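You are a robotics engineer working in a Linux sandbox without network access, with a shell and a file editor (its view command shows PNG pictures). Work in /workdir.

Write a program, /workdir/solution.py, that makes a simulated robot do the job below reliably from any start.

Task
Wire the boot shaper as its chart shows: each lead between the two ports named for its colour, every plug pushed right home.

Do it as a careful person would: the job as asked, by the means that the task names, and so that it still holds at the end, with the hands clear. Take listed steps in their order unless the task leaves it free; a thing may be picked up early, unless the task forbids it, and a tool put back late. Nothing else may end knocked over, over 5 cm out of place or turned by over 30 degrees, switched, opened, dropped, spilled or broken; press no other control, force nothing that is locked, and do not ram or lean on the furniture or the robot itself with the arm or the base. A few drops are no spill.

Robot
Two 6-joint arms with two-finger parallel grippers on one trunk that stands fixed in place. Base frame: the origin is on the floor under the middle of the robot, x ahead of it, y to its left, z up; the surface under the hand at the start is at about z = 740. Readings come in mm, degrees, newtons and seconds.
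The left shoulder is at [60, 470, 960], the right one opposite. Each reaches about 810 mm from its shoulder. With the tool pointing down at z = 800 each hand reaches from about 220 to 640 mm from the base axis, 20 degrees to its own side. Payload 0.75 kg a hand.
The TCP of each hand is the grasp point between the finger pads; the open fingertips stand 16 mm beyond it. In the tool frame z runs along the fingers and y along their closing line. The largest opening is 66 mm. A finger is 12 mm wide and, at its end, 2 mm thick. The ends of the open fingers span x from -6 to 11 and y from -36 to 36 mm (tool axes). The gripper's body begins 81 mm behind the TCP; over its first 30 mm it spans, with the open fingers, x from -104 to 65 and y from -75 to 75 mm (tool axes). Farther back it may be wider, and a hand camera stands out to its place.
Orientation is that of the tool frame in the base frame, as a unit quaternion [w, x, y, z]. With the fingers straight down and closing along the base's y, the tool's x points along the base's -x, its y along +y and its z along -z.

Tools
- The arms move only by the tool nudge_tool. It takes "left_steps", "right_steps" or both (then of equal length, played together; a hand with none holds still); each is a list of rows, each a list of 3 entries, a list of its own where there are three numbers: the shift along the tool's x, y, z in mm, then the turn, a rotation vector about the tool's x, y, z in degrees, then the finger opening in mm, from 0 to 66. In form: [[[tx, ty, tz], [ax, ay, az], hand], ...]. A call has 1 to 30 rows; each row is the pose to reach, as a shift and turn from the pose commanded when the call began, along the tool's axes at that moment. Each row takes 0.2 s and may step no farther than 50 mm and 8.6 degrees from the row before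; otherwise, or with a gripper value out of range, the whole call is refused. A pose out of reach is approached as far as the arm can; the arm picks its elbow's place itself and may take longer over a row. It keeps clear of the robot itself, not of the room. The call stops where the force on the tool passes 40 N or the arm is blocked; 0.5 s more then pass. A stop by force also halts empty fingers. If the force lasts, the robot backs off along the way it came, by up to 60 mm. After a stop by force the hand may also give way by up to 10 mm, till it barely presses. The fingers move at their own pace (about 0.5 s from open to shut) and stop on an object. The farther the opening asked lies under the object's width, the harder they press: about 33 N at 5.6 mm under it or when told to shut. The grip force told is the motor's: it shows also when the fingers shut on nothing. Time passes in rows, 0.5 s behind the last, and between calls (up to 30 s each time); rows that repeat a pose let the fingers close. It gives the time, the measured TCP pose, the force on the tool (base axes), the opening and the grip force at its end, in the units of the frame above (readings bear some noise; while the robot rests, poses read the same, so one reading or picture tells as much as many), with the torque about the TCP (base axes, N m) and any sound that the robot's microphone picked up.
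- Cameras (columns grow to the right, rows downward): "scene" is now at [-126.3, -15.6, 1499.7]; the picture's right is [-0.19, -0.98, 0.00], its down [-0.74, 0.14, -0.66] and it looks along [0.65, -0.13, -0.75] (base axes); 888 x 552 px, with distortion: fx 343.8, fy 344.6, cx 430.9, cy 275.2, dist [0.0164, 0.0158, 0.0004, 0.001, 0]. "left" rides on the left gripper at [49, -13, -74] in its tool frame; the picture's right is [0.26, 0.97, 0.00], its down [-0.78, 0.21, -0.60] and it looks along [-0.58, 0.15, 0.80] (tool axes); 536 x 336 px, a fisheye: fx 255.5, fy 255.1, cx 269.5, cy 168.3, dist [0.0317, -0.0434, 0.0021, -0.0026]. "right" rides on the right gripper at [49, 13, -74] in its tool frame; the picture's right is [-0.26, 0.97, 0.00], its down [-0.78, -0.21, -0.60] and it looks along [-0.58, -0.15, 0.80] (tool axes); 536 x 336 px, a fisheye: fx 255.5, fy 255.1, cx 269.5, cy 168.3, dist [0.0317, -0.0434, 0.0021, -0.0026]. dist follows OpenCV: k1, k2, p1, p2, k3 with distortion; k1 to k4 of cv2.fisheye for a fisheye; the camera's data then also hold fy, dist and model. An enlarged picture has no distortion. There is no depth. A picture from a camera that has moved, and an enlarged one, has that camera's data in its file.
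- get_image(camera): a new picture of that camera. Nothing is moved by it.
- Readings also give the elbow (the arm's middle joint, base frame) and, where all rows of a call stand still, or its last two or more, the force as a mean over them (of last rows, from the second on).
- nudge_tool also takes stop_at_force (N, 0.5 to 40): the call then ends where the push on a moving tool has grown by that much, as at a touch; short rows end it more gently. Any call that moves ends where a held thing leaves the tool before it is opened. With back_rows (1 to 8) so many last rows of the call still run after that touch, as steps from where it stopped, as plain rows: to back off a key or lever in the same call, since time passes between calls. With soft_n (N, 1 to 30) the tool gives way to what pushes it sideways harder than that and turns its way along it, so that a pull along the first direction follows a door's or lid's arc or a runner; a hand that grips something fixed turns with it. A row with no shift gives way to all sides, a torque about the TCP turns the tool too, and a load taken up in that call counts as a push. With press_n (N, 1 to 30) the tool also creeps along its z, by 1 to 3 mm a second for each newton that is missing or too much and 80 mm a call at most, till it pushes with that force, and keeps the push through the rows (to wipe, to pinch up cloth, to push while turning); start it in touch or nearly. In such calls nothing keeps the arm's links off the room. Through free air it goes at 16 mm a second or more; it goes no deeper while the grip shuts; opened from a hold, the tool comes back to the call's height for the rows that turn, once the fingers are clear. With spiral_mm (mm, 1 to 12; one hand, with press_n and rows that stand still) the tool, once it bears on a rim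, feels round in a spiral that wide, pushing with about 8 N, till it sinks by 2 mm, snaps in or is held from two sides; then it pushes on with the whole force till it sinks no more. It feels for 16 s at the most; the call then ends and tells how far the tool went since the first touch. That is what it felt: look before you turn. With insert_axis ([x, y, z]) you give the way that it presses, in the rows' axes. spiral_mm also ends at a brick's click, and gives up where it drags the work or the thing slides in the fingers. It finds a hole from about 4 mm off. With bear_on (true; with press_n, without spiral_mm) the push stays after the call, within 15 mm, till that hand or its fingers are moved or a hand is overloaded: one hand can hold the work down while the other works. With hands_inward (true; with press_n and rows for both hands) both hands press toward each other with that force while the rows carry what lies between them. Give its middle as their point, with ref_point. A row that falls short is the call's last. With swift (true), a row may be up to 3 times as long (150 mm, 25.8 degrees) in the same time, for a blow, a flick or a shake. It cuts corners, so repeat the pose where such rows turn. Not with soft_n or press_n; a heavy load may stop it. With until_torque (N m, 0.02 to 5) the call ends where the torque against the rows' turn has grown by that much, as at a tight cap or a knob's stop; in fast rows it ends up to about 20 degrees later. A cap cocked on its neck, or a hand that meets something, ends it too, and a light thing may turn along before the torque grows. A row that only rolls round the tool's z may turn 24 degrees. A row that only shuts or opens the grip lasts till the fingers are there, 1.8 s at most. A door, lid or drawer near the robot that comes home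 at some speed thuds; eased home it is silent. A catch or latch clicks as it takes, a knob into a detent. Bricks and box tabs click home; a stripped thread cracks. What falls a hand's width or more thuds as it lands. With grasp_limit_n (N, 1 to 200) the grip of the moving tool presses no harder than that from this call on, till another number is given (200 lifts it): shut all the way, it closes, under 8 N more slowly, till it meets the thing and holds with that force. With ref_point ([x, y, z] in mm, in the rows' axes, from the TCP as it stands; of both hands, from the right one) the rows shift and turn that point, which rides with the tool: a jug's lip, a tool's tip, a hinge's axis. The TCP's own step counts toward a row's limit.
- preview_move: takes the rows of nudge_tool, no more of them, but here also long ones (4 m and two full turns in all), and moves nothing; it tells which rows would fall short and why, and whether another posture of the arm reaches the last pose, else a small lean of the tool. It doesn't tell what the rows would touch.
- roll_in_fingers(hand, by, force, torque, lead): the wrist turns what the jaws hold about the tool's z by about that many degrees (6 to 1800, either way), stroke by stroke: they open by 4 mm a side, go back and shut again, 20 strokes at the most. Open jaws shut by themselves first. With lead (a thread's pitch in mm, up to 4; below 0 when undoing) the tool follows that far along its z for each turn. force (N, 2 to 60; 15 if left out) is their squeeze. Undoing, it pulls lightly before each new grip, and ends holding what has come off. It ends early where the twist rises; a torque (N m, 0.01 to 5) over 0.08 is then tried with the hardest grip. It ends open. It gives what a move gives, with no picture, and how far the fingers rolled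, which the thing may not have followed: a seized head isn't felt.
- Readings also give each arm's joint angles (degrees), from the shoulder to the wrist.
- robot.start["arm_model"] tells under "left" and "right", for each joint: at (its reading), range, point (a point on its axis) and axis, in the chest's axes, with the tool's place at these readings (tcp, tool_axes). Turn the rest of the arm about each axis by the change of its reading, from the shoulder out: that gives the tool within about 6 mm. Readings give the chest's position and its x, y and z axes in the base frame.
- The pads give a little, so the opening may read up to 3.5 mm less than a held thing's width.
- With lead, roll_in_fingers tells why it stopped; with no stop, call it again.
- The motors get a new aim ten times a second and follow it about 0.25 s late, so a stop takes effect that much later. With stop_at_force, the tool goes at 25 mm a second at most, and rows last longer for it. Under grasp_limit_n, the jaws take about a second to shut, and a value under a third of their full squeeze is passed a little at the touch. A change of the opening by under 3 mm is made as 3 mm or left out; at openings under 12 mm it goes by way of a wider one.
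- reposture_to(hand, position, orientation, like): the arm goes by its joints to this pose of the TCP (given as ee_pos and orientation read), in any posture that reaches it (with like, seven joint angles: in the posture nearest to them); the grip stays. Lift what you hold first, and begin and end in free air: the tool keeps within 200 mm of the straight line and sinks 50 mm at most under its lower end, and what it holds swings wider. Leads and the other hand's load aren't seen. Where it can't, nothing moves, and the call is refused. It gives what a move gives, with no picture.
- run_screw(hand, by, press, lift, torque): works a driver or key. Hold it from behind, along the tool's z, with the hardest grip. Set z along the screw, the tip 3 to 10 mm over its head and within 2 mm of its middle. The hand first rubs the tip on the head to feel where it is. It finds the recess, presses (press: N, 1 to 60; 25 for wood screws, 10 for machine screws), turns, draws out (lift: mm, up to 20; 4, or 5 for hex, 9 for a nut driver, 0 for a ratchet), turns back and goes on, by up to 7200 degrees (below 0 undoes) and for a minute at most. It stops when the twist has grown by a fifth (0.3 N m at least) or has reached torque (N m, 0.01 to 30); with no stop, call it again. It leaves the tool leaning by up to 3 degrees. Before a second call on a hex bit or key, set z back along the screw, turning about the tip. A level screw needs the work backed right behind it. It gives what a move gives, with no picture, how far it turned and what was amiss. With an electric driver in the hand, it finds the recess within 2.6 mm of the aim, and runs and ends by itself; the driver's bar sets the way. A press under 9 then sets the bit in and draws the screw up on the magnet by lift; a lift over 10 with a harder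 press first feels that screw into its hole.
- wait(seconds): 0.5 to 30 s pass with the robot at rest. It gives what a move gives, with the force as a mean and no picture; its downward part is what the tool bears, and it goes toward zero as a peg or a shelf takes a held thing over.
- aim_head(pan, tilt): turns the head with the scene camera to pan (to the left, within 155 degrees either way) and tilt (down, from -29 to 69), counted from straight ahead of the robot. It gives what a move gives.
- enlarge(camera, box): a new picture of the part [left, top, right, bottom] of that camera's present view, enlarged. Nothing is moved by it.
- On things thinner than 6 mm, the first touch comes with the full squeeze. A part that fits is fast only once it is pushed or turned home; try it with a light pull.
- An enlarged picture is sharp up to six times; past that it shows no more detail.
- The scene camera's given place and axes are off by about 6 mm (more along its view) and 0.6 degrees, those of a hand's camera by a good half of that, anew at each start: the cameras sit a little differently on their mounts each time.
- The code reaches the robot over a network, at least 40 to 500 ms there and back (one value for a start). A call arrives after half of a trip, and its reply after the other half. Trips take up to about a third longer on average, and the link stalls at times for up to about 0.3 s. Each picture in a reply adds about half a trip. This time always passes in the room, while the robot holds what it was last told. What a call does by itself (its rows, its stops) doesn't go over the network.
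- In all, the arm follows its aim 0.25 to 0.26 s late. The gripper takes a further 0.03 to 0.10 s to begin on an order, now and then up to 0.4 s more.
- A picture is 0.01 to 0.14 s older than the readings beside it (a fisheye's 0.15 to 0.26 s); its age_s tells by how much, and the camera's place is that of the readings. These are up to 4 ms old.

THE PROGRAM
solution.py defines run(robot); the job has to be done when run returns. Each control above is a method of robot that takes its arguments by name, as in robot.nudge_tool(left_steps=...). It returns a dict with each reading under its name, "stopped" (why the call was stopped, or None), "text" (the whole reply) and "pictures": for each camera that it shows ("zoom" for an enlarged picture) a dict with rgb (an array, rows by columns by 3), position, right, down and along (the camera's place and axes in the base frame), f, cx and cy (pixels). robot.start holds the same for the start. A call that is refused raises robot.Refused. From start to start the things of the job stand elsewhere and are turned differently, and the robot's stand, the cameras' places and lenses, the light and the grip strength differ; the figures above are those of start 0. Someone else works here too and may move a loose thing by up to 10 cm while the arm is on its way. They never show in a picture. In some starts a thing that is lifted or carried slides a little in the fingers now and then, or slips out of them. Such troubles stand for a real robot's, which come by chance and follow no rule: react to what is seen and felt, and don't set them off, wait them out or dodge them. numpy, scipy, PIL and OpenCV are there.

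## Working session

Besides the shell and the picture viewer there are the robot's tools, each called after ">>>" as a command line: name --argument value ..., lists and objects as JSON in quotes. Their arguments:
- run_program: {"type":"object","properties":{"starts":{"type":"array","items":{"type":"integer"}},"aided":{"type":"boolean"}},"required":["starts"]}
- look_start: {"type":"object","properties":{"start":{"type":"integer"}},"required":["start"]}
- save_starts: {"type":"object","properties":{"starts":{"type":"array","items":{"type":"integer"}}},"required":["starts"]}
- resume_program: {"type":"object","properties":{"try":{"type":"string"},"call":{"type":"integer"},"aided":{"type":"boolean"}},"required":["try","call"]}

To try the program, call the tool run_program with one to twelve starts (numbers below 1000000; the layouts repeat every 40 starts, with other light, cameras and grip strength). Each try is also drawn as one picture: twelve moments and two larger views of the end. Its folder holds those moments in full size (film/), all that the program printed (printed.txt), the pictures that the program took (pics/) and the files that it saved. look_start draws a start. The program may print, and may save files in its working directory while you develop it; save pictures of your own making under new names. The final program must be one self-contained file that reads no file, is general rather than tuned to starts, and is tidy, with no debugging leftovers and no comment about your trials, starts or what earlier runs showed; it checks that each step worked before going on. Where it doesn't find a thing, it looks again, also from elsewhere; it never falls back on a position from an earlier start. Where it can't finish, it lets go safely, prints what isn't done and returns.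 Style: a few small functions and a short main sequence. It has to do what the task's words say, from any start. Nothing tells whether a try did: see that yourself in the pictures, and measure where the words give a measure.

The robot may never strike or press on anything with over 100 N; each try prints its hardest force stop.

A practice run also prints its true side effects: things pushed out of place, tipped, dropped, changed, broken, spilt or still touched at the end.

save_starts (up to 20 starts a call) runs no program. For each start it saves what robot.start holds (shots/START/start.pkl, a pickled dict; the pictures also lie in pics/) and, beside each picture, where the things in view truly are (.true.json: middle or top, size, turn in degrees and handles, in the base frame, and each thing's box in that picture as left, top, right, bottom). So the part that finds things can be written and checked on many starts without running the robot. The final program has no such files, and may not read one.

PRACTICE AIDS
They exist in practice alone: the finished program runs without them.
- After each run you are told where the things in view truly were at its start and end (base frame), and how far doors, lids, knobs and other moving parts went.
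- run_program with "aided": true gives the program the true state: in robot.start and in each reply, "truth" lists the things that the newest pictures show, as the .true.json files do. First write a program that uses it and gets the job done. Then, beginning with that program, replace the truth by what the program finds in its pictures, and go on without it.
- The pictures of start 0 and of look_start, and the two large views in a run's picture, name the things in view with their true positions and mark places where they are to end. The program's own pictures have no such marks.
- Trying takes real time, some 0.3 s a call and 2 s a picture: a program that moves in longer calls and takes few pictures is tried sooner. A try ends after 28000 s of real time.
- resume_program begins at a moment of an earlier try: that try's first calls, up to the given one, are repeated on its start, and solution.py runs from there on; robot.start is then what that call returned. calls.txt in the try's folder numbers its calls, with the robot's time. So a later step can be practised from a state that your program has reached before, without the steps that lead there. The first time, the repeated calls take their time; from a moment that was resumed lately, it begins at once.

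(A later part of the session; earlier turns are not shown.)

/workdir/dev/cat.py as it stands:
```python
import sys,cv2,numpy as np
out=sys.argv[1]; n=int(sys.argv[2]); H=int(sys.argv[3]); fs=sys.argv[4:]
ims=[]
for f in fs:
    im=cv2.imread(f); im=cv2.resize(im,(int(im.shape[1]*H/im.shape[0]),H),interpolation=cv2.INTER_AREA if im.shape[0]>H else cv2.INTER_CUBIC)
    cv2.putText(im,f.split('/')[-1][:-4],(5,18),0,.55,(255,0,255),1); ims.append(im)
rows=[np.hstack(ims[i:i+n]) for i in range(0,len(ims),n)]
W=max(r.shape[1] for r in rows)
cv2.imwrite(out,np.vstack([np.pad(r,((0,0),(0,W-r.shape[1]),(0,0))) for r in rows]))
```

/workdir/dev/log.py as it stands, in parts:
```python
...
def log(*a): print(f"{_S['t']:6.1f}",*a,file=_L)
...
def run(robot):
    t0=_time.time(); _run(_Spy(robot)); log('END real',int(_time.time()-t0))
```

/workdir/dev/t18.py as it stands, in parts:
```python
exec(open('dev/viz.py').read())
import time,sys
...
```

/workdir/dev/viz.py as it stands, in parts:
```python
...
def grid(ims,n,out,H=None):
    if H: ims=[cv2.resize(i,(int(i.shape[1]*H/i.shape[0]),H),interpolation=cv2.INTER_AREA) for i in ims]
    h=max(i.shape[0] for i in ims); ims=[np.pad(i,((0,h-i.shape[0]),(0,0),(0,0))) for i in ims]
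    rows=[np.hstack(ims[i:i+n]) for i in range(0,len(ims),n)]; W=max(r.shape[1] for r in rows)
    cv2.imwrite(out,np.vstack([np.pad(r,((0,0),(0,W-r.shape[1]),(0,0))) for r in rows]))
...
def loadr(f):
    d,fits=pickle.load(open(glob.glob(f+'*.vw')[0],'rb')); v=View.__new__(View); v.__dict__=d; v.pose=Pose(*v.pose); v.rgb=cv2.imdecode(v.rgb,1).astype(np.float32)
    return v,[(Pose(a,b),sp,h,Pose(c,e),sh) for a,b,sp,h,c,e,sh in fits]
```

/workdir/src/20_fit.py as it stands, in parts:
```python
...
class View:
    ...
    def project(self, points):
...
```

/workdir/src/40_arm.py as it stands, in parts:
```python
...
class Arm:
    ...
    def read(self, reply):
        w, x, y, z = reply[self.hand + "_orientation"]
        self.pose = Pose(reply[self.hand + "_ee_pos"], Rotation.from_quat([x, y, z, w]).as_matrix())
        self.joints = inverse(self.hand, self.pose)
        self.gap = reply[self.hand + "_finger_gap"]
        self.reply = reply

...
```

>>> run_program --starts '[22,0,7,12]' --aided true

```text
start 22: the program ran to its end; ended at 943 s after 484 calls; force stops 0; side effects: none; picture: runs/018_start22/film.png
truly, at the start (base frame, mm): red lead middle [463.0, 193.0, 743.0]; red plug middle [399.0, 336.0, 747.0], turned -58.0 degrees; red plug middle [425.0, 41.0, 747.0], turned -117.0 degrees; green lead middle [433.0, -361.0, 743.0]; green plug middle [483.0, -224.0, 746.0], turned 151.0 degrees; green plug middle [468.0, -504.0, 746.0], turned 11.0 degrees; black lead middle [327.0, 158.0, 743.0]; black plug middle [274.0, 298.0, 746.0], turned -14.0 degrees; black plug middle [279.0, 18.0, 746.0], turned -164.0 degrees; yellow lead middle [461.0, -220.0, 743.0]; yellow plug middle [461.0, -72.0, 746.0], turned -30.0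 degrees; yellow plug middle [372.0, -337.0, 746.0], turned 167.0 degrees; blue lead middle [485.0, -295.0, 748.0]; blue plug middle [525.0, -146.0, 747.0], turned -139.0 degrees; blue plug middle [529.0, -442.0, 747.0], turned -15.0 degrees
truly, at the end (base frame, mm): red lead middle [624.0, 145.0, 830.0]; red plug middle [582.0, 62.0, 789.0], turned -108.0 degrees; red plug middle [579.0, 240.0, 789.0], turned -180.0 degrees; green lead middle [598.0, 95.0, 838.0]; green plug middle [579.0, 184.0, 797.0], turned -93.0 degrees; green plug middle [582.0, 6.0, 797.0], turned -153.0 degrees; black lead middle [437.0, -4.0, 793.0]; black plug middle [378.0, 103.0, 746.0], turned -126.0 degrees; black plug middle [394.0, -50.0, 797.0], turned 91.0 degrees; yellow lead middle [626.0, -195.0, 851.0]; yellow plug middle [582.0, -106.0, 797.0], turned 2.0 degrees; yellow plug middle [579.0, -284.0, 797.0], turned 178.0 degrees; blue lead middle [554.0, -266.0, 773.0]; blue plug middle [538.0, -120.0, 748.0], turned 173.0 degrees; blue plug middle [493.0, -399.0, 751.0], turned -4.0 degrees; pressure stud middle [317.0, 631.0, 758.0], turned -90.0 degrees
truly, parts that move: spares box lid flap turns from 90 (shut) to 0 (open) degrees: 0 at the start, 0 to 0 on the way, 0 at the end
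Not done: the black lead is not home in START.
Not done: the blue lead is not home in RIGHT FORM HEAT.
Not done: the blue lead is not home in HEAT R.

start 0: the program ran to its end; ended at 1060 s after 466 calls; force stops 11, the hardest at 41 N; side effects: none; picture: runs/018_start0/film.png
truly, at the start (base frame, mm): red lead middle [444.0, 217.0, 743.0]; red plug middle [387.0, 353.0, 747.0], turned -83.0 degrees; red plug middle [464.0, 67.0, 747.0], turned -72.0 degrees; green lead middle [460.0, -212.0, 744.0]; green plug middle [462.0, -58.0, 746.0], turned 117.0 degrees; green plug middle [376.0, -324.0, 746.0], turned 0.0 degrees; black lead middle [305.0, 131.0, 743.0]; black plug middle [258.0, 273.0, 746.0], turned -17.0 degrees; black plug middle [251.0, -7.0, 746.0], turned -166.0 degrees; yellow lead middle [329.0, -356.0, 743.0]; yellow plug middle [244.0, -239.0, 746.0], turned 1.0 degrees; yellow plug middle [326.0, -506.0, 746.0], turned -146.0 degrees; blue lead middle [455.0, -315.0, 743.0]; blue plug middle [379.0, -193.0, 747.0], turned -38.0 degrees; blue plug middle [485.0, -470.0, 747.0], turned -82.0 degrees
truly, at the end (base frame, mm): red lead middle [593.0, 139.0, 816.0]; red plug middle [550.0, 257.0, 793.0], turned -116.0 degrees; red plug middle [532.0, 62.0, 789.0], turned -180.0 degrees; green lead middle [514.0, -87.0, 797.0]; green plug middle [473.0, -47.0, 746.0], turned -72.0 degrees; green plug middle [532.0, 6.0, 797.0], turned -166.0 degrees; black lead middle [407.0, -14.0, 747.0]; black plug middle [407.0, 69.0, 746.0], turned -14.0 degrees; black plug middle [282.0, 24.0, 746.0], turned -65.0 degrees; yellow lead middle [588.0, -244.0, 849.0]; yellow plug middle [550.0, -114.0, 795.0], turned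 -6.0 degrees; yellow plug middle [536.0, -339.0, 799.0], turned 175.0 degrees; blue lead middle [529.0, -287.0, 797.0]; blue plug middle [532.0, -162.0, 789.0], turned -179.0 degrees; blue plug middle [479.0, -339.0, 748.0], turned -166.0 degrees; pressure stud middle [267.0, 631.0, 758.0], turned -90.0 degrees
truly, parts that move: spares box lid flap turns from 90 (shut) to 0 (open) degrees: 0 at the start, 0 to 0 on the way, 0 at the end
red lead: the fingers closed to 0.0 mm
green lead: no plug of it is within reach
green lead: no plug of it is within reach
green lead: no plug of it is within reach
green lead: no plug of it is within reach
green lead: no plug of it is within reach
black lead: the fingers closed to 2.5 mm
Not done: the red lead is not home in LEFT FORM HEAT.
Not done: the green lead is not home in LEFT FORM PROBE.
Not done: the black lead is not home in START SWITCH OUT.
Not done: the black lead is not home in START.
Not done: the yellow lead is not home in RIGHT FORM PROBE.
Not done: the yellow lead is not home in PROBE R.
Not done: the blue lead is not home in RIGHT FORM HEAT.

start 7: the program ran to its end; ended at 1180 s after 538 calls; force stops 1, the hardest at 40 N; side effects: none; picture: runs/018_start7/film.png
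truly, at the start (base frame, mm): red lead middle [508.0, 384.0, 750.0]; red plug middle [562.0, 528.0, 747.0], turned -125.0 degrees; red plug middle [456.0, 252.0, 747.0], turned -117.0 degrees; green lead middle [402.0, -144.0, 744.0]; green plug middle [373.0, 1.0, 746.0], turned -166.0 degrees; green plug middle [339.0, -277.0, 746.0], turned 179.0 degrees; black lead middle [436.0, 282.0, 743.0]; black plug middle [330.0, 386.0, 746.0], turned 12.0 degrees; black plug middle [451.0, 134.0, 746.0], turned -142.0 degrees; yellow lead middle [382.0, -217.0, 743.0]; yellow plug middle [304.0, -92.0, 746.0], turned 171.0 degrees; yellow plug middle [369.0, -364.0, 746.0], turned -164.0 degrees; blue lead middle [522.0, -74.0, 743.0]; blue plug middle [511.0, 86.0, 747.0], turned -93.0 degrees; blue plug middle [525.0, -210.0, 747.0], turned -106.0 degrees
truly, at the end (base frame, mm): red lead middle [606.0, 303.0, 851.0]; red plug middle [579.0, 390.0, 789.0], turned 13.0 degrees; red plug middle [582.0, 212.0, 789.0], turned 177.0 degrees; green lead middle [585.0, 233.0, 820.0]; green plug middle [582.0, 156.0, 797.0], turned -4.0 degrees; green plug middle [579.0, 334.0, 797.0], turned -170.0 degrees; black lead middle [469.0, 97.0, 773.0]; black plug middle [394.0, 100.0, 797.0], turned -84.0 degrees; black plug middle [511.0, -18.0, 746.0], turned 2.0 degrees; yellow lead middle [613.0, -38.0, 824.0]; yellow plug middle [582.0, 44.0, 797.0], turned -17.0 degrees; yellow plug middle [579.0, -134.0, 797.0], turned 178.0 degrees; blue lead middle [511.0, 20.0, 787.0]; blue plug middle [407.0, -59.0, 747.0], turned 70.0 degrees; blue plug middle [582.0, -12.0, 789.0], turned -156.0 degrees; spares box lid flap middle [472.0, -577.0, 741.0], turned to 0.0 degrees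 (shut 90.0, open 0.0)
truly, parts that move: spares box lid flap turns from 90 (shut) to 0 (open) degrees: 0 at the start, 0 to 0 on the way, 0 at the end
red lead: the pin did not find the hole
blue lead: the fingers closed to 16.2 mm
blue lead: the fingers closed to 17.7 mm
blue lead: the fingers closed to 17.7 mm
yellow lead: the fingers closed to 15.9 mm
black lead: the plug has moved
black lead: the plug has moved
black lead: the plug has moved
black lead: the plug is not where it was seen
black lead: the fingers closed to 2.1 mm
Not done: the black lead is not home in START.
Not done: the blue lead is not home in RIGHT FORM HEAT.

start 12: the program ran to its end; ended at 986 s after 438 calls; force stops 0; side effects: none; picture: runs/018_start12/film.png
truly, at the start (base frame, mm): red lead middle [406.0, 380.0, 748.0]; red plug middle [440.0, 531.0, 747.0], turned -111.0 degrees; red plug middle [355.0, 248.0, 747.0], turned -107.0 degrees; green lead middle [399.0, -111.0, 744.0]; green plug middle [429.0, 43.0, 746.0], turned 98.0 degrees; green plug middle [313.0, -212.0, 746.0], turned 39.0 degrees; black lead middle [270.0, 370.0, 743.0]; black plug middle [239.0, 516.0, 746.0], turned -23.0 degrees; black plug middle [201.0, 239.0, 746.0], turned -173.0 degrees; yellow lead middle [258.0, -152.0, 743.0]; yellow plug middle [206.0, -14.0, 746.0], turned -9.0 degrees; yellow plug middle [216.0, -293.0, 746.0], turned -172.0 degrees; blue lead middle [409.0, -201.0, 743.0]; blue plug middle [423.0, -64.0, 747.0], turned -106.0 degrees; blue plug middle [387.0, -358.0, 747.0], turned -120.0 degrees
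truly, at the end (base frame, mm): red lead middle [490.0, 306.0, 839.0]; red plug middle [482.0, 212.0, 789.0], turned -4.0 degrees; red plug middle [479.0, 390.0, 790.0], turned -157.0 degrees; green lead middle [462.0, 243.0, 811.0]; green plug middle [482.0, 156.0, 797.0], turned -4.0 degrees; green plug middle [479.0, 334.0, 798.0], turned -175.0 degrees; black lead middle [269.0, 370.0, 743.0]; black plug middle [229.0, 511.0, 746.0], turned -23.0 degrees; black plug middle [201.0, 239.0, 746.0], turned -175.0 degrees; yellow lead middle [256.0, -152.0, 743.0]; yellow plug middle [206.0, -14.0, 746.0], turned -23.0 degrees; yellow plug middle [214.0, -293.0, 746.0], turned -173.0 degrees; blue lead middle [414.0, 404.0, 774.0]; blue plug middle [423.0, 253.0, 761.0], turned 163.0 degrees; blue plug middle [337.0, 550.0, 747.0], turned 42.0 degrees; spares box lid flap middle [372.0, -577.0, 741.0], turned to 0.0 degrees (shut 90.0, open 0.0)
truly, parts that move: spares box lid flap turns from 90 (shut) to 0 (open) degrees: 0 at the start, 0 to 0 on the way, 0 at the end
red lead: the pin did not find the hole
yellow lead: the fingers closed to 12.8 mm
yellow lead: no plug of it is within reach
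yellow lead: no plug of it is within reach
yellow lead: no plug of it is within reach
yellow lead: no plug of it is within reach
yellow lead: no plug of it is within reach
black lead: the fingers closed to 0.0 mm
black lead: the fingers closed to 0.0 mm
black lead: the fingers closed to 0.0 mm
black lead: the fingers closed to 0.0 mm
black lead: the plug is not where it was seen
black lead: the fingers closed to 0.0 mm
Not done: the black lead is not home in START SWITCH OUT.
Not done: the black lead is not home in START.
Not done: the yellow lead is not home in RIGHT FORM PROBE.
Not done: the yellow lead is not home in PROBE R.
Not done: the blue lead is not home in RIGHT FORM HEAT.
Not done: the blue lead is not home in HEAT R.
```

```bash
cd /workdir && cp -r src tmp/src_018; cat > dev/sum.py <<'EOF'
import sys,re
for d in sys.argv[1:]:
    print('==',d); cur=''
    for l in open(d+'/log.txt'):
        l=l.strip(); m=re.match(r'([\d.]+)\s+(\S+) ?(.*)',l)
        if not m: continue
        t,k,r=m.groups()
        if k=='SURVEY':
            if cur: print(cur)
            p=r.split(); cur=f"{float(t):.0f} {p[0]} {p[1][:3]}"; sv=re.sub(r' p-?0','',r.split('|')[0].split(' ',2)[2])
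        elif k=='PLAN': cur+=' '+re.sub(r',74\d|,75\d| p-?0','',r).replace('left','L').replace('right','R').replace(' FORM','F')
        elif k=='INSERTED': cur+=' OK' if 'True' in r else ' NOT HOME'
        elif k=='TROUBLE': cur+=' !! '+r[9:-2][:50]
        elif k=='!' and 'passed its limit' in r: cur+=' [40N]'
        elif k=='END': cur+='\n'+l
    print(cur)
EOF
python dev/sum.py runs/018_start*
```

```text
== runs/018_start0
15 v003 red L (394,339 y90) t55/0 c0 -> LEFTF HEAT [40N] [40N] NOT HOME
129 v017 red R (483,61 y-132) t55/180 c49 -> (425,30 y-100) !! the fingers closed to 0.0 mm
170 v020 red L (469,69 y-132) t72/180 c22 -> (375,120 y-120)
214 v024 red L (373,113 y-138) t55/0 c13 -> HEAT L OK
282 v035 gre R (373,-332 y-102) t55/0 c0 -> PROBE L OK
347 v046 gre !! no plug of it is within reach
347 v047 gre !! no plug of it is within reach
347 v048 gre !! no plug of it is within reach
347 v049 gre !! no plug of it is within reach
347 v050 gre !! no plug of it is within reach
347 v051 blu R (477,-472 y-60) t55/0 c0 -> RIGHTF HEAT [40N] [40N] [40N] [40N] [40N] [40N] NOT HOME
473 v063 blu R (486,-227 y168) t55/180 c0 -> (375,-270 y120)
521 v067 blu R (380,-290 y126) t55/0 c0 -> HEAT R OK
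584 v078 yel R (319,-516 y-72) t55/0 c0 -> RIGHTF PROBE [40N] [40N] [40N] NOT HOME
694 v090 yel R (354,-241 y150) t55/0 c26 -> PROBE R NOT HOME
787 v102 bla L (256,264 y90) t55/180 c26 -> (425,30 y80)
833 v106 bla L (469,107 y54) t72/0 c22 -> (400,120 y40)
878 v110 bla L (402,127 y78) t72/180 c0 -> (425,30 y80)
925 v114 bla R (440,44 y72) t72/0 c0 -> (425,0 y80) !! the fingers closed to 2.5 mm
967 v117 bla L (455,49 y72) t90/0 c22 -> (400,60 y100)
1012 v121 bla L (397,55 y102) t72/180 c0 -> (400,60 y100)
1060.1 END real 1319
== runs/018_start12
14 v003 red L (366,264 y-96) t55/0 c0 -> LEFTF HEAT OK
84 v014 red L (487,544 y150) t90/180 c0 -> (325,523 y160)
131 v018 red L (352,525 y168) t55/0 c26 -> HEAT L !! the pin did not find the hole
213 v030 red L (360,529 y120) t55/0 c13 -> HEAT L OK
279 v041 gre R (320,-211 y-114) t90/0 c0 -> (300,-47 y-120)
320 v045 gre L (437,47 y60) t55/0 c26 -> PROBE L OK
392 v056 gre L (343,17 y-108) t55/0 c0 -> LEFTF PROBE OK
458 v067 blu L (355,82 y-84) t72/0 c36 -> (325,553 y120)
507 v071 blu L (368,486 y90) t72/0 c0 -> (325,583 y100)
547 v075 blu L (366,550 y114) t72/0 c0 -> (325,553 y100)
586 v079 blu L (338,545 y120) t72/0 c0 -> (325,583 y100)
627 v083 blu L (352,549 y120) t72/0 c0 -> (300,553 y120)
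665 v087 blu L (317,540 y120) t72/0 c0 -> (325,583 y100)
706 v091 yel R (226,-294 y-84) t90/0 c45 -> (325,-317 y-80) !! the fingers closed to 12.8 mm
737 v094 yel !! no plug of it is within reach
753 v095 yel !! no plug of it is within reach
770 v096 yel !! no plug of it is within reach
786 v097 yel !! no plug of it is within reach
803 v098 yel !! no plug of it is within reach
820 v099 bla L (242,520 y90) t55/0 c49 -> START SWITCH OUT !! the fingers closed to 0.0 mm
849 v102 bla L (239,524 y84) t55/0 c49 -> START SWITCH OUT !! the fingers closed to 0.0 mm
878 v105 bla L (237,515 y84) t90/0 c45 -> (400,493 y80) !! the fingers closed to 0.0 mm
910 v108 bla L (237,515 y84) t90/180 c45 -> (400,493 y80) !! the fingers closed to 0.0 mm
940 v111 bla L (243,462 y-60) t55/180 c13 -> (325,403 y-80) !! the plug is not where it was seen
956 v113 bla L (237,514 y84) t55/0 c58 -> (300,493 y120) !! the fingers closed to 0.0 mm
985.8 END real 1201
== runs/018_start22
12 v003 red L (420,48 y-72) t55/0 c13 -> LEFTF HEAT OK
73 v014 red L (450,349 y168) t55/0 c26 -> HEAT L OK
151 v026 gre R (466,-507 y-90) t55/0 c0 -> PROBE L OK
210 v037 gre R (507,-181 y-102) t55/180 c22 -> (375,97 y-140)
267 v041 gre L (386,90 y150) t90/0 c0 -> (350,67 y-140)
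306 v045 gre L (373,64 y174) t55/0 c26 -> LEFTF PROBE OK
360 v056 blu R (526,-437 y-78) t72/0 c0 -> (475,-383 y-80)
397 v060 blu R (475,-385 y-72) t72/0 c0 -> (475,-383 y-80)
433 v064 blu R (476,-386 y-72) t72/0 c0 -> (475,-383 y-80)
468 v068 blu R (474,-384 y-72) t72/0 c0 -> (475,-383 y-80)
503 v072 blu R (477,-384 y-66) t72/0 c0 -> (475,-383 y-80)
538 v076 blu R (475,-385 y-66) t72/0 c0 -> (475,-383 y-80)
574 v080 yel R (369,-339 y-108) t55/0 c0 -> RIGHTF PROBE OK
631 v091 yel R (487,-98 y114) t55/0 c26 -> PROBE R OK
687 v102 bla L (271,15 y-96) t55/0 c13 -> START SWITCH OUT OK
747 v113 bla L (396,117 y90) t72/180 c0 -> (375,97 y40)
784 v117 bla L (364,99 y102) t90/0 c0 -> (300,157 y80)
820 v121 bla L (315,120 y108) t90/0 c0 -> (375,97 y40)
858 v125 bla L (369,92 y90) t72/180 c0 -> (375,97 y40)
901 v129 bla L (369,98 y96) t72/180 c0 -> (375,97 y40)
943.2 END real 1218
== runs/018_start7
13 v003 red L (580,545 y66) t55/0 c0 -> LEFTF HEAT OK
79 v014 red L (484,264 y-138) t55/0 c49 -> HEAT L !! the pin did not find the hole
157 v026 red L (496,280 y-150) t72/180 c0 -> (400,261 y-140)
198 v030 red L (460,276 y174) t72/0 c0 -> (375,321 y180)
236 v034 red L (408,334 y162) t55/0 c26 -> HEAT L OK
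293 v045 gre R (354,-277 y-90) t72/0 c0 -> (400,-69 y-40)
336 v049 gre L (417,-80 y-78) t55/0 c26 -> LEFTF PROBE OK
401 v060 gre L (488,113 y-150) t90/180 c0 -> (400,201 y-140)
444 v064 gre L (411,208 y-168) t55/0 c26 -> PROBE L OK
506 v075 blu L (533,85 y78) t90/180 c22 -> (375,21 y100)
552 v079 blu R (539,-201 y-48) t55/0 c13 -> HEAT R !! the fingers closed to 16.2 mm
587 v082 blu R (536,-204 y-48) t55/0 c22 -> HEAT R OK
653 v093 blu R (384,49 y174) t90/0 c45 -> (375,-39 y120) !! the fingers closed to 17.7 mm
684 v096 blu R (385,49 y174) t90/180 c45 -> (375,-39 y120) !! the fingers closed to 17.7 mm
722 v099 blu R (388,49 y174) t72/180 c36 -> (400,-99 y140)
767 v103 yel R (387,-368 y-72) t55/0 c0 -> RIGHTF PROBE OK
830 v114 yel R (427,-61 y156) t55/180 c0 -> (475,-9 y-100)
881 v118 yel L (516,-2 y-12) t55/0 c0 -> PROBE R !! the fingers closed to 15.9 mm
919 v121 yel L (508,-3 y0) t55/0 c36 -> PROBE R OK
984 v134 bla L (344,402 y114) t55/0 c0 -> START SWITCH OUT OK
1039 v145 bla R (492,-9 y54) t55/0 c13 -> (425,-9 y0) !! the plug has moved
1062 v147 bla R (492,-9 y54) t55/0 c22 -> (425,-9 y0) !! the plug has moved
1090 v150 bla R (492,-9 y54) t55/0 c26 -> (425,-9 y0) !! the plug has moved
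1118 v152 bla L (492,-9 y54) t72/180 c36 -> (475,321 y60) !! the plug is not where it was seen
1145 v155 bla L (487,24 y-102) t55/0 c49 -> START [40N] !! the fingers closed to 2.1 mm
1179.5 END real 1441
```

```bash
cd /workdir && cat > dev/seg.sh <<'EOF'
#!/bin/bash
# seg.sh run t0 t1 [grep]
awk -v a=$2 -v b=$3 '$1>=a && $1<=b' runs/$1/log.txt | sed 's/  */ /g; s/\[ /[/g; s/ \]/]/g; s/\. / /g; s/\.\]/]/g' | grep -E "${4:-.}" | cut -c1-190
EOF
chmod +x dev/seg.sh; dev/seg.sh 018_start0 0 75 | head -40; dev/seg.sh 018_start0 690 790 'disc|HOME|!|held|INS'
```

```text
 6.4 calib left [-2.7 -1.3 0.1] v001 2.0
 12.1 calib right [6.4 3.9 -3.8] v002 1.97
 14.7 SURVEY v003 red (394,339,748 y90 p0) (463,70,748 y-72 p0) | true [387, 353, 747]t90 [464, 67, 747]t90
 14.7 PLAN left (394,339,748 y90 p0) t55/0 c0 -> LEFT FORM HEAT
 24.9 sight v004 (400,340,749 y102 p1) d [5.7 0.8 1.3] [100 67 100]
 28.1 sight v005 (397,341,749 y101 p0) d [-2.4 1.1 -0] [100 99 100]
 34.3 touch [398.4 333.1 756.3] err [-0.5 -0 0.7]
 37.6 grip 0 -> 14.0 [398.2 332.9 757.3]
 39.5 held v006 [-1.5 -1.8 -1.3] [-1.4 1.9 0.6] [93 95 100] gap 14.0
 49.3 held v007 [-0.3 -0.7 -2.4] [-1.6 -2.4 -0.1] [95 94 100] gap 13.8
 49.3 port LEFT FORM HEAT off [2.7 -10.4 2.3]
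 49.3 disc v008 [534.5 223.3 788.3] d [-2.6 0.2 3] [100] tip [-89.1 35.1 34.7] lean [5.4 1.1] n [-1.5 -1.5]
 53.1 held v009 [-0.5 -0.6 -2.1] [-1.7 -2.8 -0] [86 99 100] gap 13.8
 53.1 disc v010 [531.1 226.4 789.5] d [-3.4 3.1 1.2] [100] tip [-9.7 -2.5 10.8] lean [0.7 -0] n [-1.5 -1.8]
 55.8 held v011 [-0.1 -0.6 -2.3] [-1.6 -2.1 -0.1] [90 99 100] gap 13.8
 55.8 disc v012 [530.4 226.6 788.8] d [-0.7 0.3 -0.7] [100] tip [2.1 0.8 2.6] lean [-0.8 -0.2] n [-1.4 -1.8]
 58.2 held v013 [-0.5 -0.7 -2.1] [-1.5 -2.1 -0.1] [82 98 100] gap 13.8
 58.2 disc v014 [530.6 226.9 789.1] d [0.2 0.2 0.3] [100] tip [0.3 0.1 2.3] lean [0 -0] n [-1.4 -1.9]
 715.9 held v093 [1.5 0.6 -0.4] [-0.2 5.5 -1.4] [88 60 100] gap 11.2
 723.2 held v094 [1.4 -0.2 -0.7] [-0.5 3.9 -1.2] [100 96 100] gap 11.2
 723.2 disc v095 [525.4 -87.8 783.6] d [-1.6 1 -0.4] [100] tip [-80.6 -1.6 51.5] lean [2.6 2.8] n [-0.3 -2.5]
 726.5 held v096 [1.9 -0.1 -0.3] [-1.3 4.5 -1.1] [100 98 100] gap 11.2
 726.5 disc v097 [522.3 -90.6 784] d [-3.2 -2.8 0.4] [100] tip [-7.9 1.7 10.7] lean [-0.4 0.8] n [-0.2 -2.9]
 729.2 held v098 [1.6 -0.2 -0.3] [-1.8 4.8 -0.9] [100 95 86] gap 11.2
 729.2 disc v099 [522 -91 784.3] d [-0.2 -0.4 0.3] [100] tip [-0.4 1 3.8] lean [-0.4 -0] n [-0.2 -2.9]
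 736.9 ! the right went: [0.1, -1.1, -6.7] | stopped in row 3 (right hand): sank
 736.9 HOME az 0 face [1.3 0.1 5.3] lean [-1.9 -1] q [51 44 87 -78 38 115] [532, -105, 815]t2 [527, -333, 799]t22
 754.8 held v100 [-0.5 0.1 -0.1] [-1.9 6.7 0.6] [97 29 98] gap 11.2
 754.8 HOME az 0 face [0.7 -0.8 2.3] lean [-1.8 1] q [51 44 85 -73 38 110] [532, -106, 800]t1 [527, -333, 799]t22
 774.1 held v101 [-1 -0.4 0.6] [-2.1 11.1 -1.4] [6 53 46] gap 11.2
 779.4 INSERTED PROBE R False true [552, -102, 860]t8 [527, -333, 799]t22
```

```bash
cd /workdir && dev/seg.sh 018_start0 76 130 | head -34 | cut -c1-150; dev/seg.sh 018_start0 737 780 'push|grip' | cut -c1-130;  R=runs/018_start0; python dev/cat.py tmp/a.png 3 420 $R/v015*.jpg $R/v016*.jpg $R/v100*.jpg $R/v101*.jpg $R/v102*.jpg
```

```text
 77.9 ! the left went: [-0.5, 0.4, -4.1]
 77.9 HOME az 0 face [5.2 -6.2 25.4] lean [-3.9 3.4] q [-39 32 114 124 39 -151] [528, 240, 822]t1 [482, 63, 751]t76
 79.7 push [0 0 -12] err [1.2 -1.6 -1.3] rot [-0.4 -0.1 -0.1] F [0.0, -5.5, 18.7] gap 23.1
 81.2 push [0 1 -18] err [1.4 -2 0.7] rot [-0.6 0.2 -0.3] F [1.9, -10.3, 27.4] gap 22.7
 82.7 push [1 1 -22] err [1.3 -2.1 0.9] rot [-0.8 0.2 -0.2] F [1.2, -9.0, 32.9] gap 22.6
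 84.3 push [1 1 -25] err [1.3 -1.8 1] rot [-0.8 0.2 -0.1] F [0.2, -5.4, 35.9] gap 22.6
 85.8 push [1 1 -28] err [0.8 -1 0] rot [-0.7 0.6 0.2] F [-0.8, -5.6, 35.5] gap 21.5
 87.3 ! stopped in row 3 (left hand): F passed its limit at 40 N 
 87.3 push [1 1 -31] err [1 -1.7 0.5] rot [-0.7 0.4 -0.1] F [0.1, 1.2, -0.2] gap 21.0
 89.4 push [6 1 -31] err [1.3 -2.1 0.2] rot [-1.3 0.3 -0.2] F [2.7, -7.2, 28.5] gap 20.2
 90.9 push [-4 1 -31] err [0.3 -2.5 0.7] rot [-0.7 0.3 -0.5] F [7.6, -2.7, 28.7] gap 19.9
 92.5 push [1 6 -31] err [0.4 -1.2 0.4] rot [-0.8 0.4 -0.2] F [1.5, -5.5, 29.3] gap 19.3
 94.2 push [1 -4 -31] err [-0.2 -2.9 0.7] rot [-0.7 0.4 -0.5] F [3.5, 3.8, 28.4] gap 19.0
 95.9 held v015 [0.4 -1.5 -3.1] [-2.1 -0.4 1.2] [36 69 22] gap 13.8
 95.9 HOME az 0 face [1.5 -3.5 20.5] lean [-1.4 2.3] q [-39 31 113 115 35 -141] [528, 237, 821]t6 [480, 61, 750]t78
 98.6 push [0 0 -12] err [-0.8 -0.6 -1.7] rot [-0.4 0.3 -0.3] F [0.9, -0.2, 8.4] gap 17.8
 100.2 push [0 1 -18] err [-0.4 -0.6 0.7] rot [-0.6 0.3 -0.3] F [-0.3, -3.0, 16.9] gap 17.5
 101.7 push [1 1 -22] err [0 -0.5 0.8] rot [-0.6 0.3 -0.4] F [-4.1, 1.3, 20.5] gap 17.2
 103.2 push [1 1 -25] err [-0 -0.4 1] rot [-0.9 0.4 -0.1] F [-5.5, 4.6, 25.3] gap 17.2
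 104.8 push [1 1 -28] err [0.1 -0.4 1] rot [-0.7 0.3 -0.1] F [-5.1, 4.4, 28.4] gap 17.1
 106.3 push [1 1 -31] err [0.3 -0.4 0.9] rot [-0.7 0.3 -0.1] F [-1.4, 3.8, 30.4] gap 16.9
 107.9 push [6 1 -31] err [1.2 0.3 0.3] rot [-1 0.3 0] F [0.4, -0.9, 28.4] gap 16.1
 109.4 push [-4 1 -31] err [0.6 -0.3 0.8] rot [-0.9 0.4 -0.1] F [7.0, 1.9, 28.9] gap 15.8
 111.0 push [1 6 -31] err [-5 8.5 -20.8] rot [0.3 3.1 1.2] F [4.4, -4.8, 17.2] gap -6.7
 112.5 ! stopped in row 4 (left hand): F passed its limit at 41 N 
 112.5 push [1 -4 -31] err [-2.4 3.9 1.5] rot [-0.3 0.9 0.3] F [1.7, -0.5, -0.8] gap -6.4
 114.1 held v016 [0.8 -1.7 -1.5] [-2.1 -3.8 1.2] [3 8 59] gap 4.8
 116.7 grip 28 -> 27.8 [518.2 228.4 806.9]
 119.1 move 5 [476.1 226.7 850.5] err [3.3 -1.9 12.6] rot [-1.4 -0.8 0.4] sag [0.1 -1.5 -0.5 0.3 -0.1 -0.2] touch
 119.1 INSERTED LEFT FORM HEAT False true [531, 245, 818]t18 [479, 61, 750]t77
 128.7 SURVEY v017 red (483,61,748 y-132 p0) | true [537, 252, 796]t75 [475, 60, 748]t81
 128.7 PLAN right (483,61,748 y-132 p0) t55/180 c49 -> (425,30,748 y-100 p0)
 738.6 push [0 1 -12] err [1.8 -0.1 1.2] rot [0.4 -0.2 0.3] F [-4.2, -9.4, 11.9] gap 5.5
 740.2 push [0 1 -18] err [1.9 -0 0.8] rot [0.4 -0.2 0.2] F [0.8, -3.8, 17.3] gap 5.3
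 741.7 push [0 1 -22] err [1.9 0.2 0.7] rot [0.3 -0.2 0.3] F [-2.3, -7.4, 21.9] gap 5.0
 743.2 push [0 1 -25] err [1.8 0.5 0.8] rot [0.2 -0 0.2] F [-4.2, -11.3, 25.1] gap 4.8
 744.8 push [0 1 -28] err [1.8 0.4 0.6] rot [0.1 -0 0.1] F [-1.8, -6.4, 27.4] gap 4.4
 746.3 push [0 2 -31] err [1.6 0.4 0.5] rot [0.3 -0 0.1] F [1.1, -3.1, 29.1] gap 3.9
 747.9 push [5 2 -31] err [1 -0 -2.6] rot [0.1 0.2 0.3] F [-4.4, -2.2, 29.9] gap 0.3
 749.6 push [-5 2 -31] err [0.3 0.6 0.8] rot [0.1 0.2 0.2] F [-1.1, -7.3, 33.0] gap 0.1
 751.1 push [0 7 -31] err [0.3 0.7 1] rot [0.1 0.1 0.3] F [-2.9, -10.2, 33.1] gap -0.0
 752.9 push [0 -3 -31] err [0.3 0 -0.2] rot [0.3 0.2 0] F [-3.6, 1.4, 32.2] gap -1.3
 757.5 push [0 1 -12] err [1 -0.5 0.8] rot [-0.4 -0.5 0.2] F [-4.3, -1.6, 13.8] gap 2.2
 759.0 push [0 1 -18] err [1.2 -0.5 0.7] rot [-0.4 0 0.2] F [-10.1, -12.3, 20.8] gap 1.9
 760.5 push [0 1 -22] err [1.3 -0.4 0.7] rot [-0.3 -0.1 0.1] F [-7.7, -4.6, 26.7] gap 1.6
 762.1 push [0 1 -25] err [1.4 -0.3 0.8] rot [-0.3 -0.1 0.2] F [-9.9, -10.9, 28.4] gap 1.4
 763.6 push [0 1 -28] err [1.3 -0.4 0.6] rot [-0.3 -0.2 0.2] F [-6.3, -8.7, 31.1] gap 1.1
 765.1 push [0 2 -31] err [0.9 -0.5 0.8] rot [-0.2 -0.2 0.2] F [-6.9, -6.6, 34.2] gap 0.9
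 766.7 push [5 2 -31] err [1.3 -0.7 0.2] rot [-0.1 -0 0.2] F [-12.4, -9.7, 34.8] gap 0.0
 768.4 push [-5 2 -31] err [1.2 -0.2 0.7] rot [-0.1 -0 0.2] F [-2.5, -10.1, 35.5] gap -0.3
 770.0 push [0 7 -31] err [1.1 -0.2 0.9] rot [-0.2 -0.1 0.2] F [-9.4, -16.9, 34.9] gap -0.4
 772.2 push [0 -3 -31] err [1.1 -1.4 2.1] rot [-0.1 -0.1 -0.3] F [-1.5, 12.2, 3.1] gap 0.8
 776.7 grip 25 -> 25.2 [535.6 -87.5 871.4]
```

View /workdir/tmp/a.png

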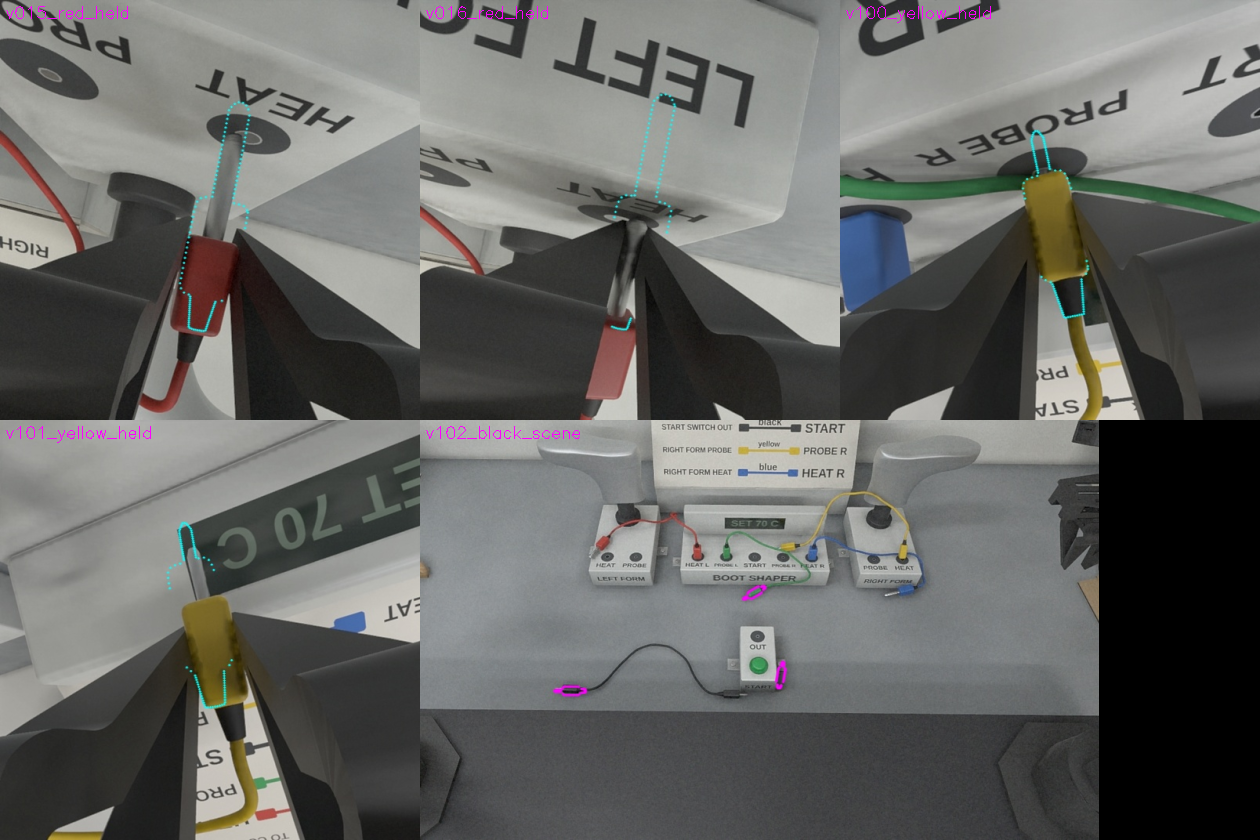

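```bash
cd /workdir && for s in 0 7 12 22; do echo "s$s: $(grep -h ' port ' runs/018_start$s/log.txt | sed 's/.* port //; s/LEFT FORM/LF/; s/RIGHT FORM/RF/; s/ off//; s/  */ /g' | tr '\n' ' ')"; done; for s in 0 7 12 22; do echo "snap forces $s: $(grep -A1 -h 'heard: snap' runs/018_start$s/log.txt | grep push | sed 's/.*push \[\(.*\)\] err.* F \[\(.*\)\] gap.*/\1/' | awk '{printf "%s ",$3}')"; done; grep -h "went" runs/018_start*/log.txt | sed 's/.*went: //; s/stopped in row 3 (.* hand)://' | tr '\n' ' '; echo; dev/seg.sh 018_start12 706 737 'sight|touch|grip|move|!'; dev/seg.sh 018_start12 820 849 'sight|touch|grip|move|!'; dev/seg.sh 018_start7 653 684 'sight|touch|grip|move|!'; R=runs/018_start0; python dev/cat.py tmp/a.png 4 380 $R/v083*.jpg $R/v056*.jpg runs/018_start12/v093*.jpg runs/018_start12/v101*.jpg runs/018_start7/v081*.jpg runs/018_start7/v095*.jpg runs/018_start7/v120*.jpg runs/018_start7/v146*.jpg
```

```text
s0: LF HEAT [ 2.7 -10.4 2.3] HEAT L [ 3. -5.2 7.3] PROBE L [-5.5 26.6 -2.2] RF HEAT [ 4.8 29.8 -8.1] HEAT R [-4.1 30. -2.5] RF PROBE [ -3.6 -23.9 -6.6] PROBE R [-5.7 27.2 1. ] 
s7: LF HEAT [-4.4 0.3 -1.3] HEAT L [-8.5 2.7 1.9] HEAT L [-8.6 1.3 0.6] LF PROBE [-3.9 1.4 -4. ] PROBE L [-4.7 -0.4 -7.9] HEAT R [-18.7 -0.5 4.6] RF PROBE [-8.1 -3.9 3.6] PROBE R [-6.2 0.2 -4. ] START SWITCH OUT [-15.1 -10.5 10.6] 
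s12: LF HEAT [-0.5 3.7 4.5] HEAT L [2.7 6.8 1.3] HEAT L [5.2 4.1 2. ] PROBE L [0.4 5.1 2. ] LF PROBE [-0.2 1.6 1.4] 
s22: LF HEAT [ 6.3 11.7 2.7] HEAT L [15.4 11.5 -5.4] PROBE L [11.2 -7.7 0.4] LF PROBE [ 2.4 10.3 2.9] RF PROBE [10.5 -5.2 1.8] PROBE R [ 1.9 -3.7 1.3] START SWITCH OUT [15.3 1.1 6.7] 
snap forces 0: -28 -22 -25 
snap forces 7: -31 -22 -18 -22 -25 -25 -22 -18 
snap forces 12: -12 -31 -25 -22 
snap forces 22: -31 -31 -22 -22 -25 -25 -28 
[-0.5, 0.4, -4.1] [-0.3, 0.4, -8.0] |  sank [0.5, -0.9, -7.0] |  sank [4.9, 3.0, -3.7] [-1.4, -0.6, -13.1] |  sank [-3.2, -0.2, -2.4] [0.1, -1.1, -6.7] |  sank [-1.2, 0.6, -10.1] |  sank [-3.1, -0.1, -3.6] [0.4, -0.3, -5.7] |  sank [-0.3, 0.3, -5.9] |  sank [1.0, 0.4, -4.1] |  sank [0.5, -0.4, -5.6] |  sank [1.3, -0.3, -1.4] |  sank [0.7, 0.1, -7.1] |  sank [0.4, -0.1, -6.1] |  sank [0.4, -1.0, -8.2] |  sank [0.5, 0.0, -5.1] |  sank [0.3, -0.2, -6.3] |  sank [0.7, 0.0, -6.1] |  sank [-3.8, -0.5, -2.6] [0.7, -0.2, -5.8] |  sank [0.8, 0.1, -6.4] |  sank [-0.2, 0.6, -6.3] |  sank [-1.5, -0.8, -9.4] |  sank [-0.3, -0.2, -7.7] |  sank [0.5, 0.0, -6.1] |  sank [0.1, 0.8, -8.3] |  sank 
 713.2 sight v092 (217,-283,749 y-87 p2) d [-9.4 11.4 3.5] [100 51 99]
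 716.6 sight v093 (217,-286,749 y-88 p2) d [-0 -3.2 -0.4] [100 83 100]
 722.8 touch [221.7 -281.7 762.1] err [0.5 0.9 0.7]
 725.9 grip 0 -> 12.8 [221.8 -281.7 763.2]
 727.6 grip 25 -> 24.8 [221.8 -281.4 763.3]
 826.7 sight v100 (241,510,759 y86 p-5) d [-1.4 -10.2 12.5] [88 73 87]
 830.0 sight v101 (240,512,760 y85 p-9) d [-0.1 1.9 1.8] [84 61 82]
 836.0 touch [245.4 504.6 768.8] err [0.1 -0.7 -1.6]
 839.1 grip 0 -> 0.0 [245.6 504.4 768.7]
 841.2 grip 25 -> 25.0 [245.7 504.4 768.7]
 660.8 sight v094 (364,41,743 y-178 p-1) d [-20.4 -7.5 -4.7] [100 78 100]
 663.8 sight v095 (362,43,744 y-178 p-2) d [-1.4 1.4 1.2] [100 83 100]
 667.7 move 2 [366.2 39.2 761.6] err [0.8 1 6] rot [0.4 -0 -0.3] sag [0 -1.6 -0.2 0.2 -0.1 -0.2] touch
 669.2 touch [366.2 39.1 761.4] err [0.8 0.9 5.8]
 672.1 grip 0 -> 17.7 [366.9 35.5 760.3]
 673.6 grip 28 -> 27.6 [366.2 38.1 761.8]
```

View /workdir/tmp/a.png

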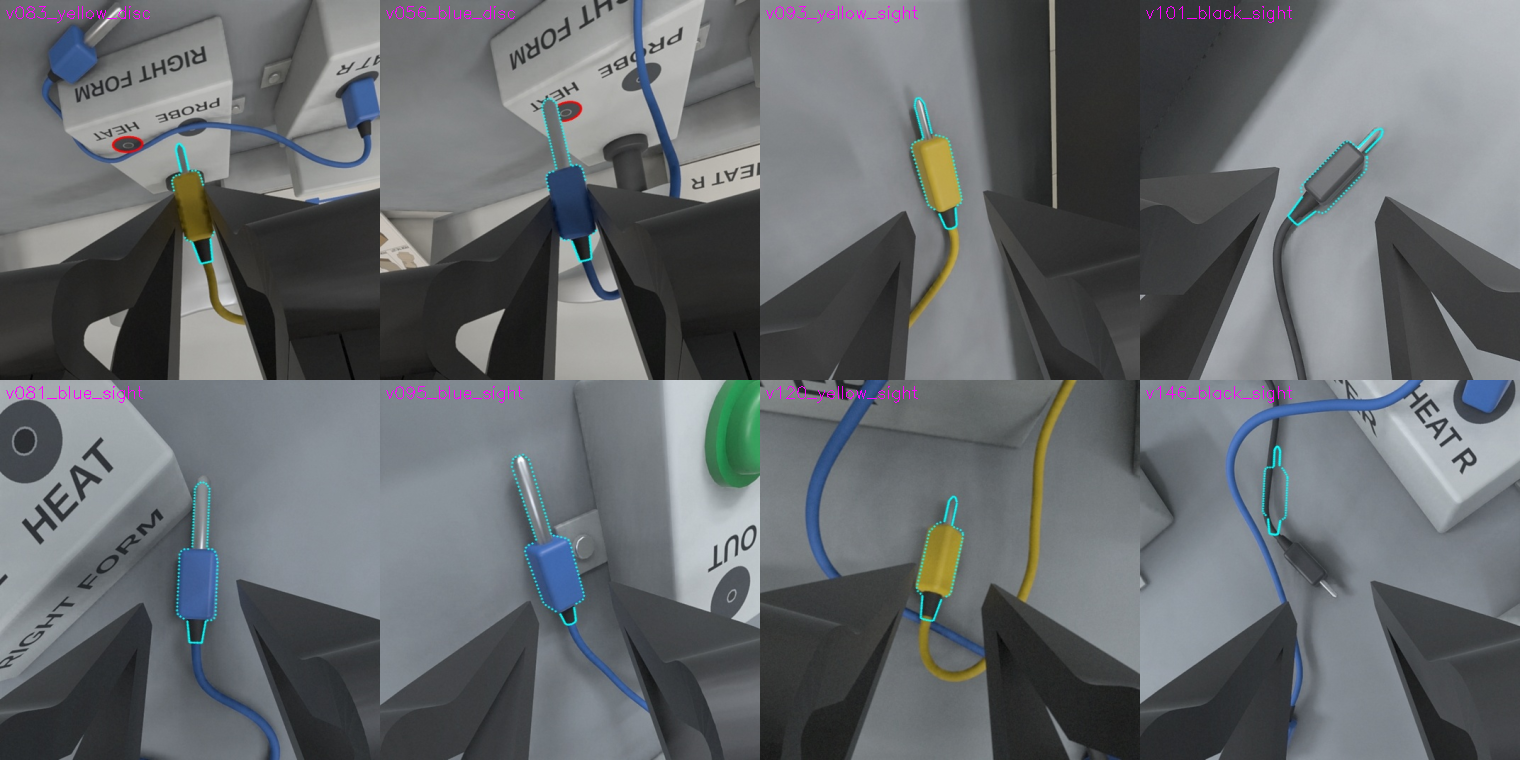

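```bash
cd /workdir && cat > dev/scenes.py <<'EOF'
# scenes.py out run v1 v2 ... : cropped scene pictures (raw, thin marks)
exec(open('dev/viz.py').read())
import sys
ims=[];run=None
for a in sys.argv[2:]:
    if '_' in a: run=a; continue
    f=glob.glob(f'runs/{run}/v{int(a):03d}*.jpg')[0]; v,_=loadr(f'runs/{run}/v{int(a):03d}')
    im=(255*(v.rgb[...,::-1]/255)**.8).astype(np.uint8); j=cv2.imread(f); m=(j[...,0]>200)&(j[...,2]>200)&(j[...,1]<90); im[m]=(im[m]*.6+np.array([255,0,255])*.4)
    top=int(v.project([[720,0,740]])[0,1]); bot=int(v.project([[190,0,740]])[0,1]); im=im[max(top,0):bot+10,60:-60].copy()
    cv2.putText(im,f'{run[9:]} {a}',(5,18),0,.6,(255,0,255),1); ims.append(im)
grid(ims,2,sys.argv[1],290)
EOF
python dev/scenes.py tmp/a.png 018_start12 41 45 56 67 018_start0 46 018_start22 113 018_start7 26 145; dev/seg.sh 018_start12 320 460 'grip 0|held.*gap 1[2-9]'| head -4; for s in 0 7 12 22; do echo "s$s lay: $(grep -h 'move.*touch' runs/018_start$s/log.txt | grep 'move 8' | sed 's/.*err \[\([^]]*\)\].*/\1/' | awk '{printf "%s ",$3}')"; echo "  z: $(grep -h ' sight ' runs/018_start$s/log.txt | grep -v black| sed 's/.*(\([-0-9]*\),\([-0-9]*\),\([0-9]*\) y.*/\3/' | awk 'NR%2==0{printf "%s ",$1}')"; done
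```

```text
 343.9 grip 0 -> 11.4 [419.1 47.1 752.9]
 413.2 grip 0 -> 11.3 [336.2 20.3 761.1]
s0 lay: 17. 14.4 16.5 12.1 18.7 12.8 
  z: 749 751 750 742 740 744 756 739 742 741 750 748 742 731 748 743 
s7 lay: 28.4 14.3 14.9 15.9 13.8 15.9 
  z: 745 750 748 748 748 746 741 748 751 745 748 749 744 746 747 748 754 748 748 747 750 743 719 726 
s12 lay: 14.9 16. 17.5 13.2 12.8 13. 12.2 12.7 
  z: 749 749 748 748 747 743 749 747 745 745 746 745 746 749 760 760 763 760 756 
s22 lay: 30.5 16.2 12.5 12.4 12.3 12.1 12.2 12.2 26.2 14.5 15.1 17.4 
  z: 751 753 746 745 746 753 744 745 745 745 745 745 747 750 750 747 745 745 742 747 
```

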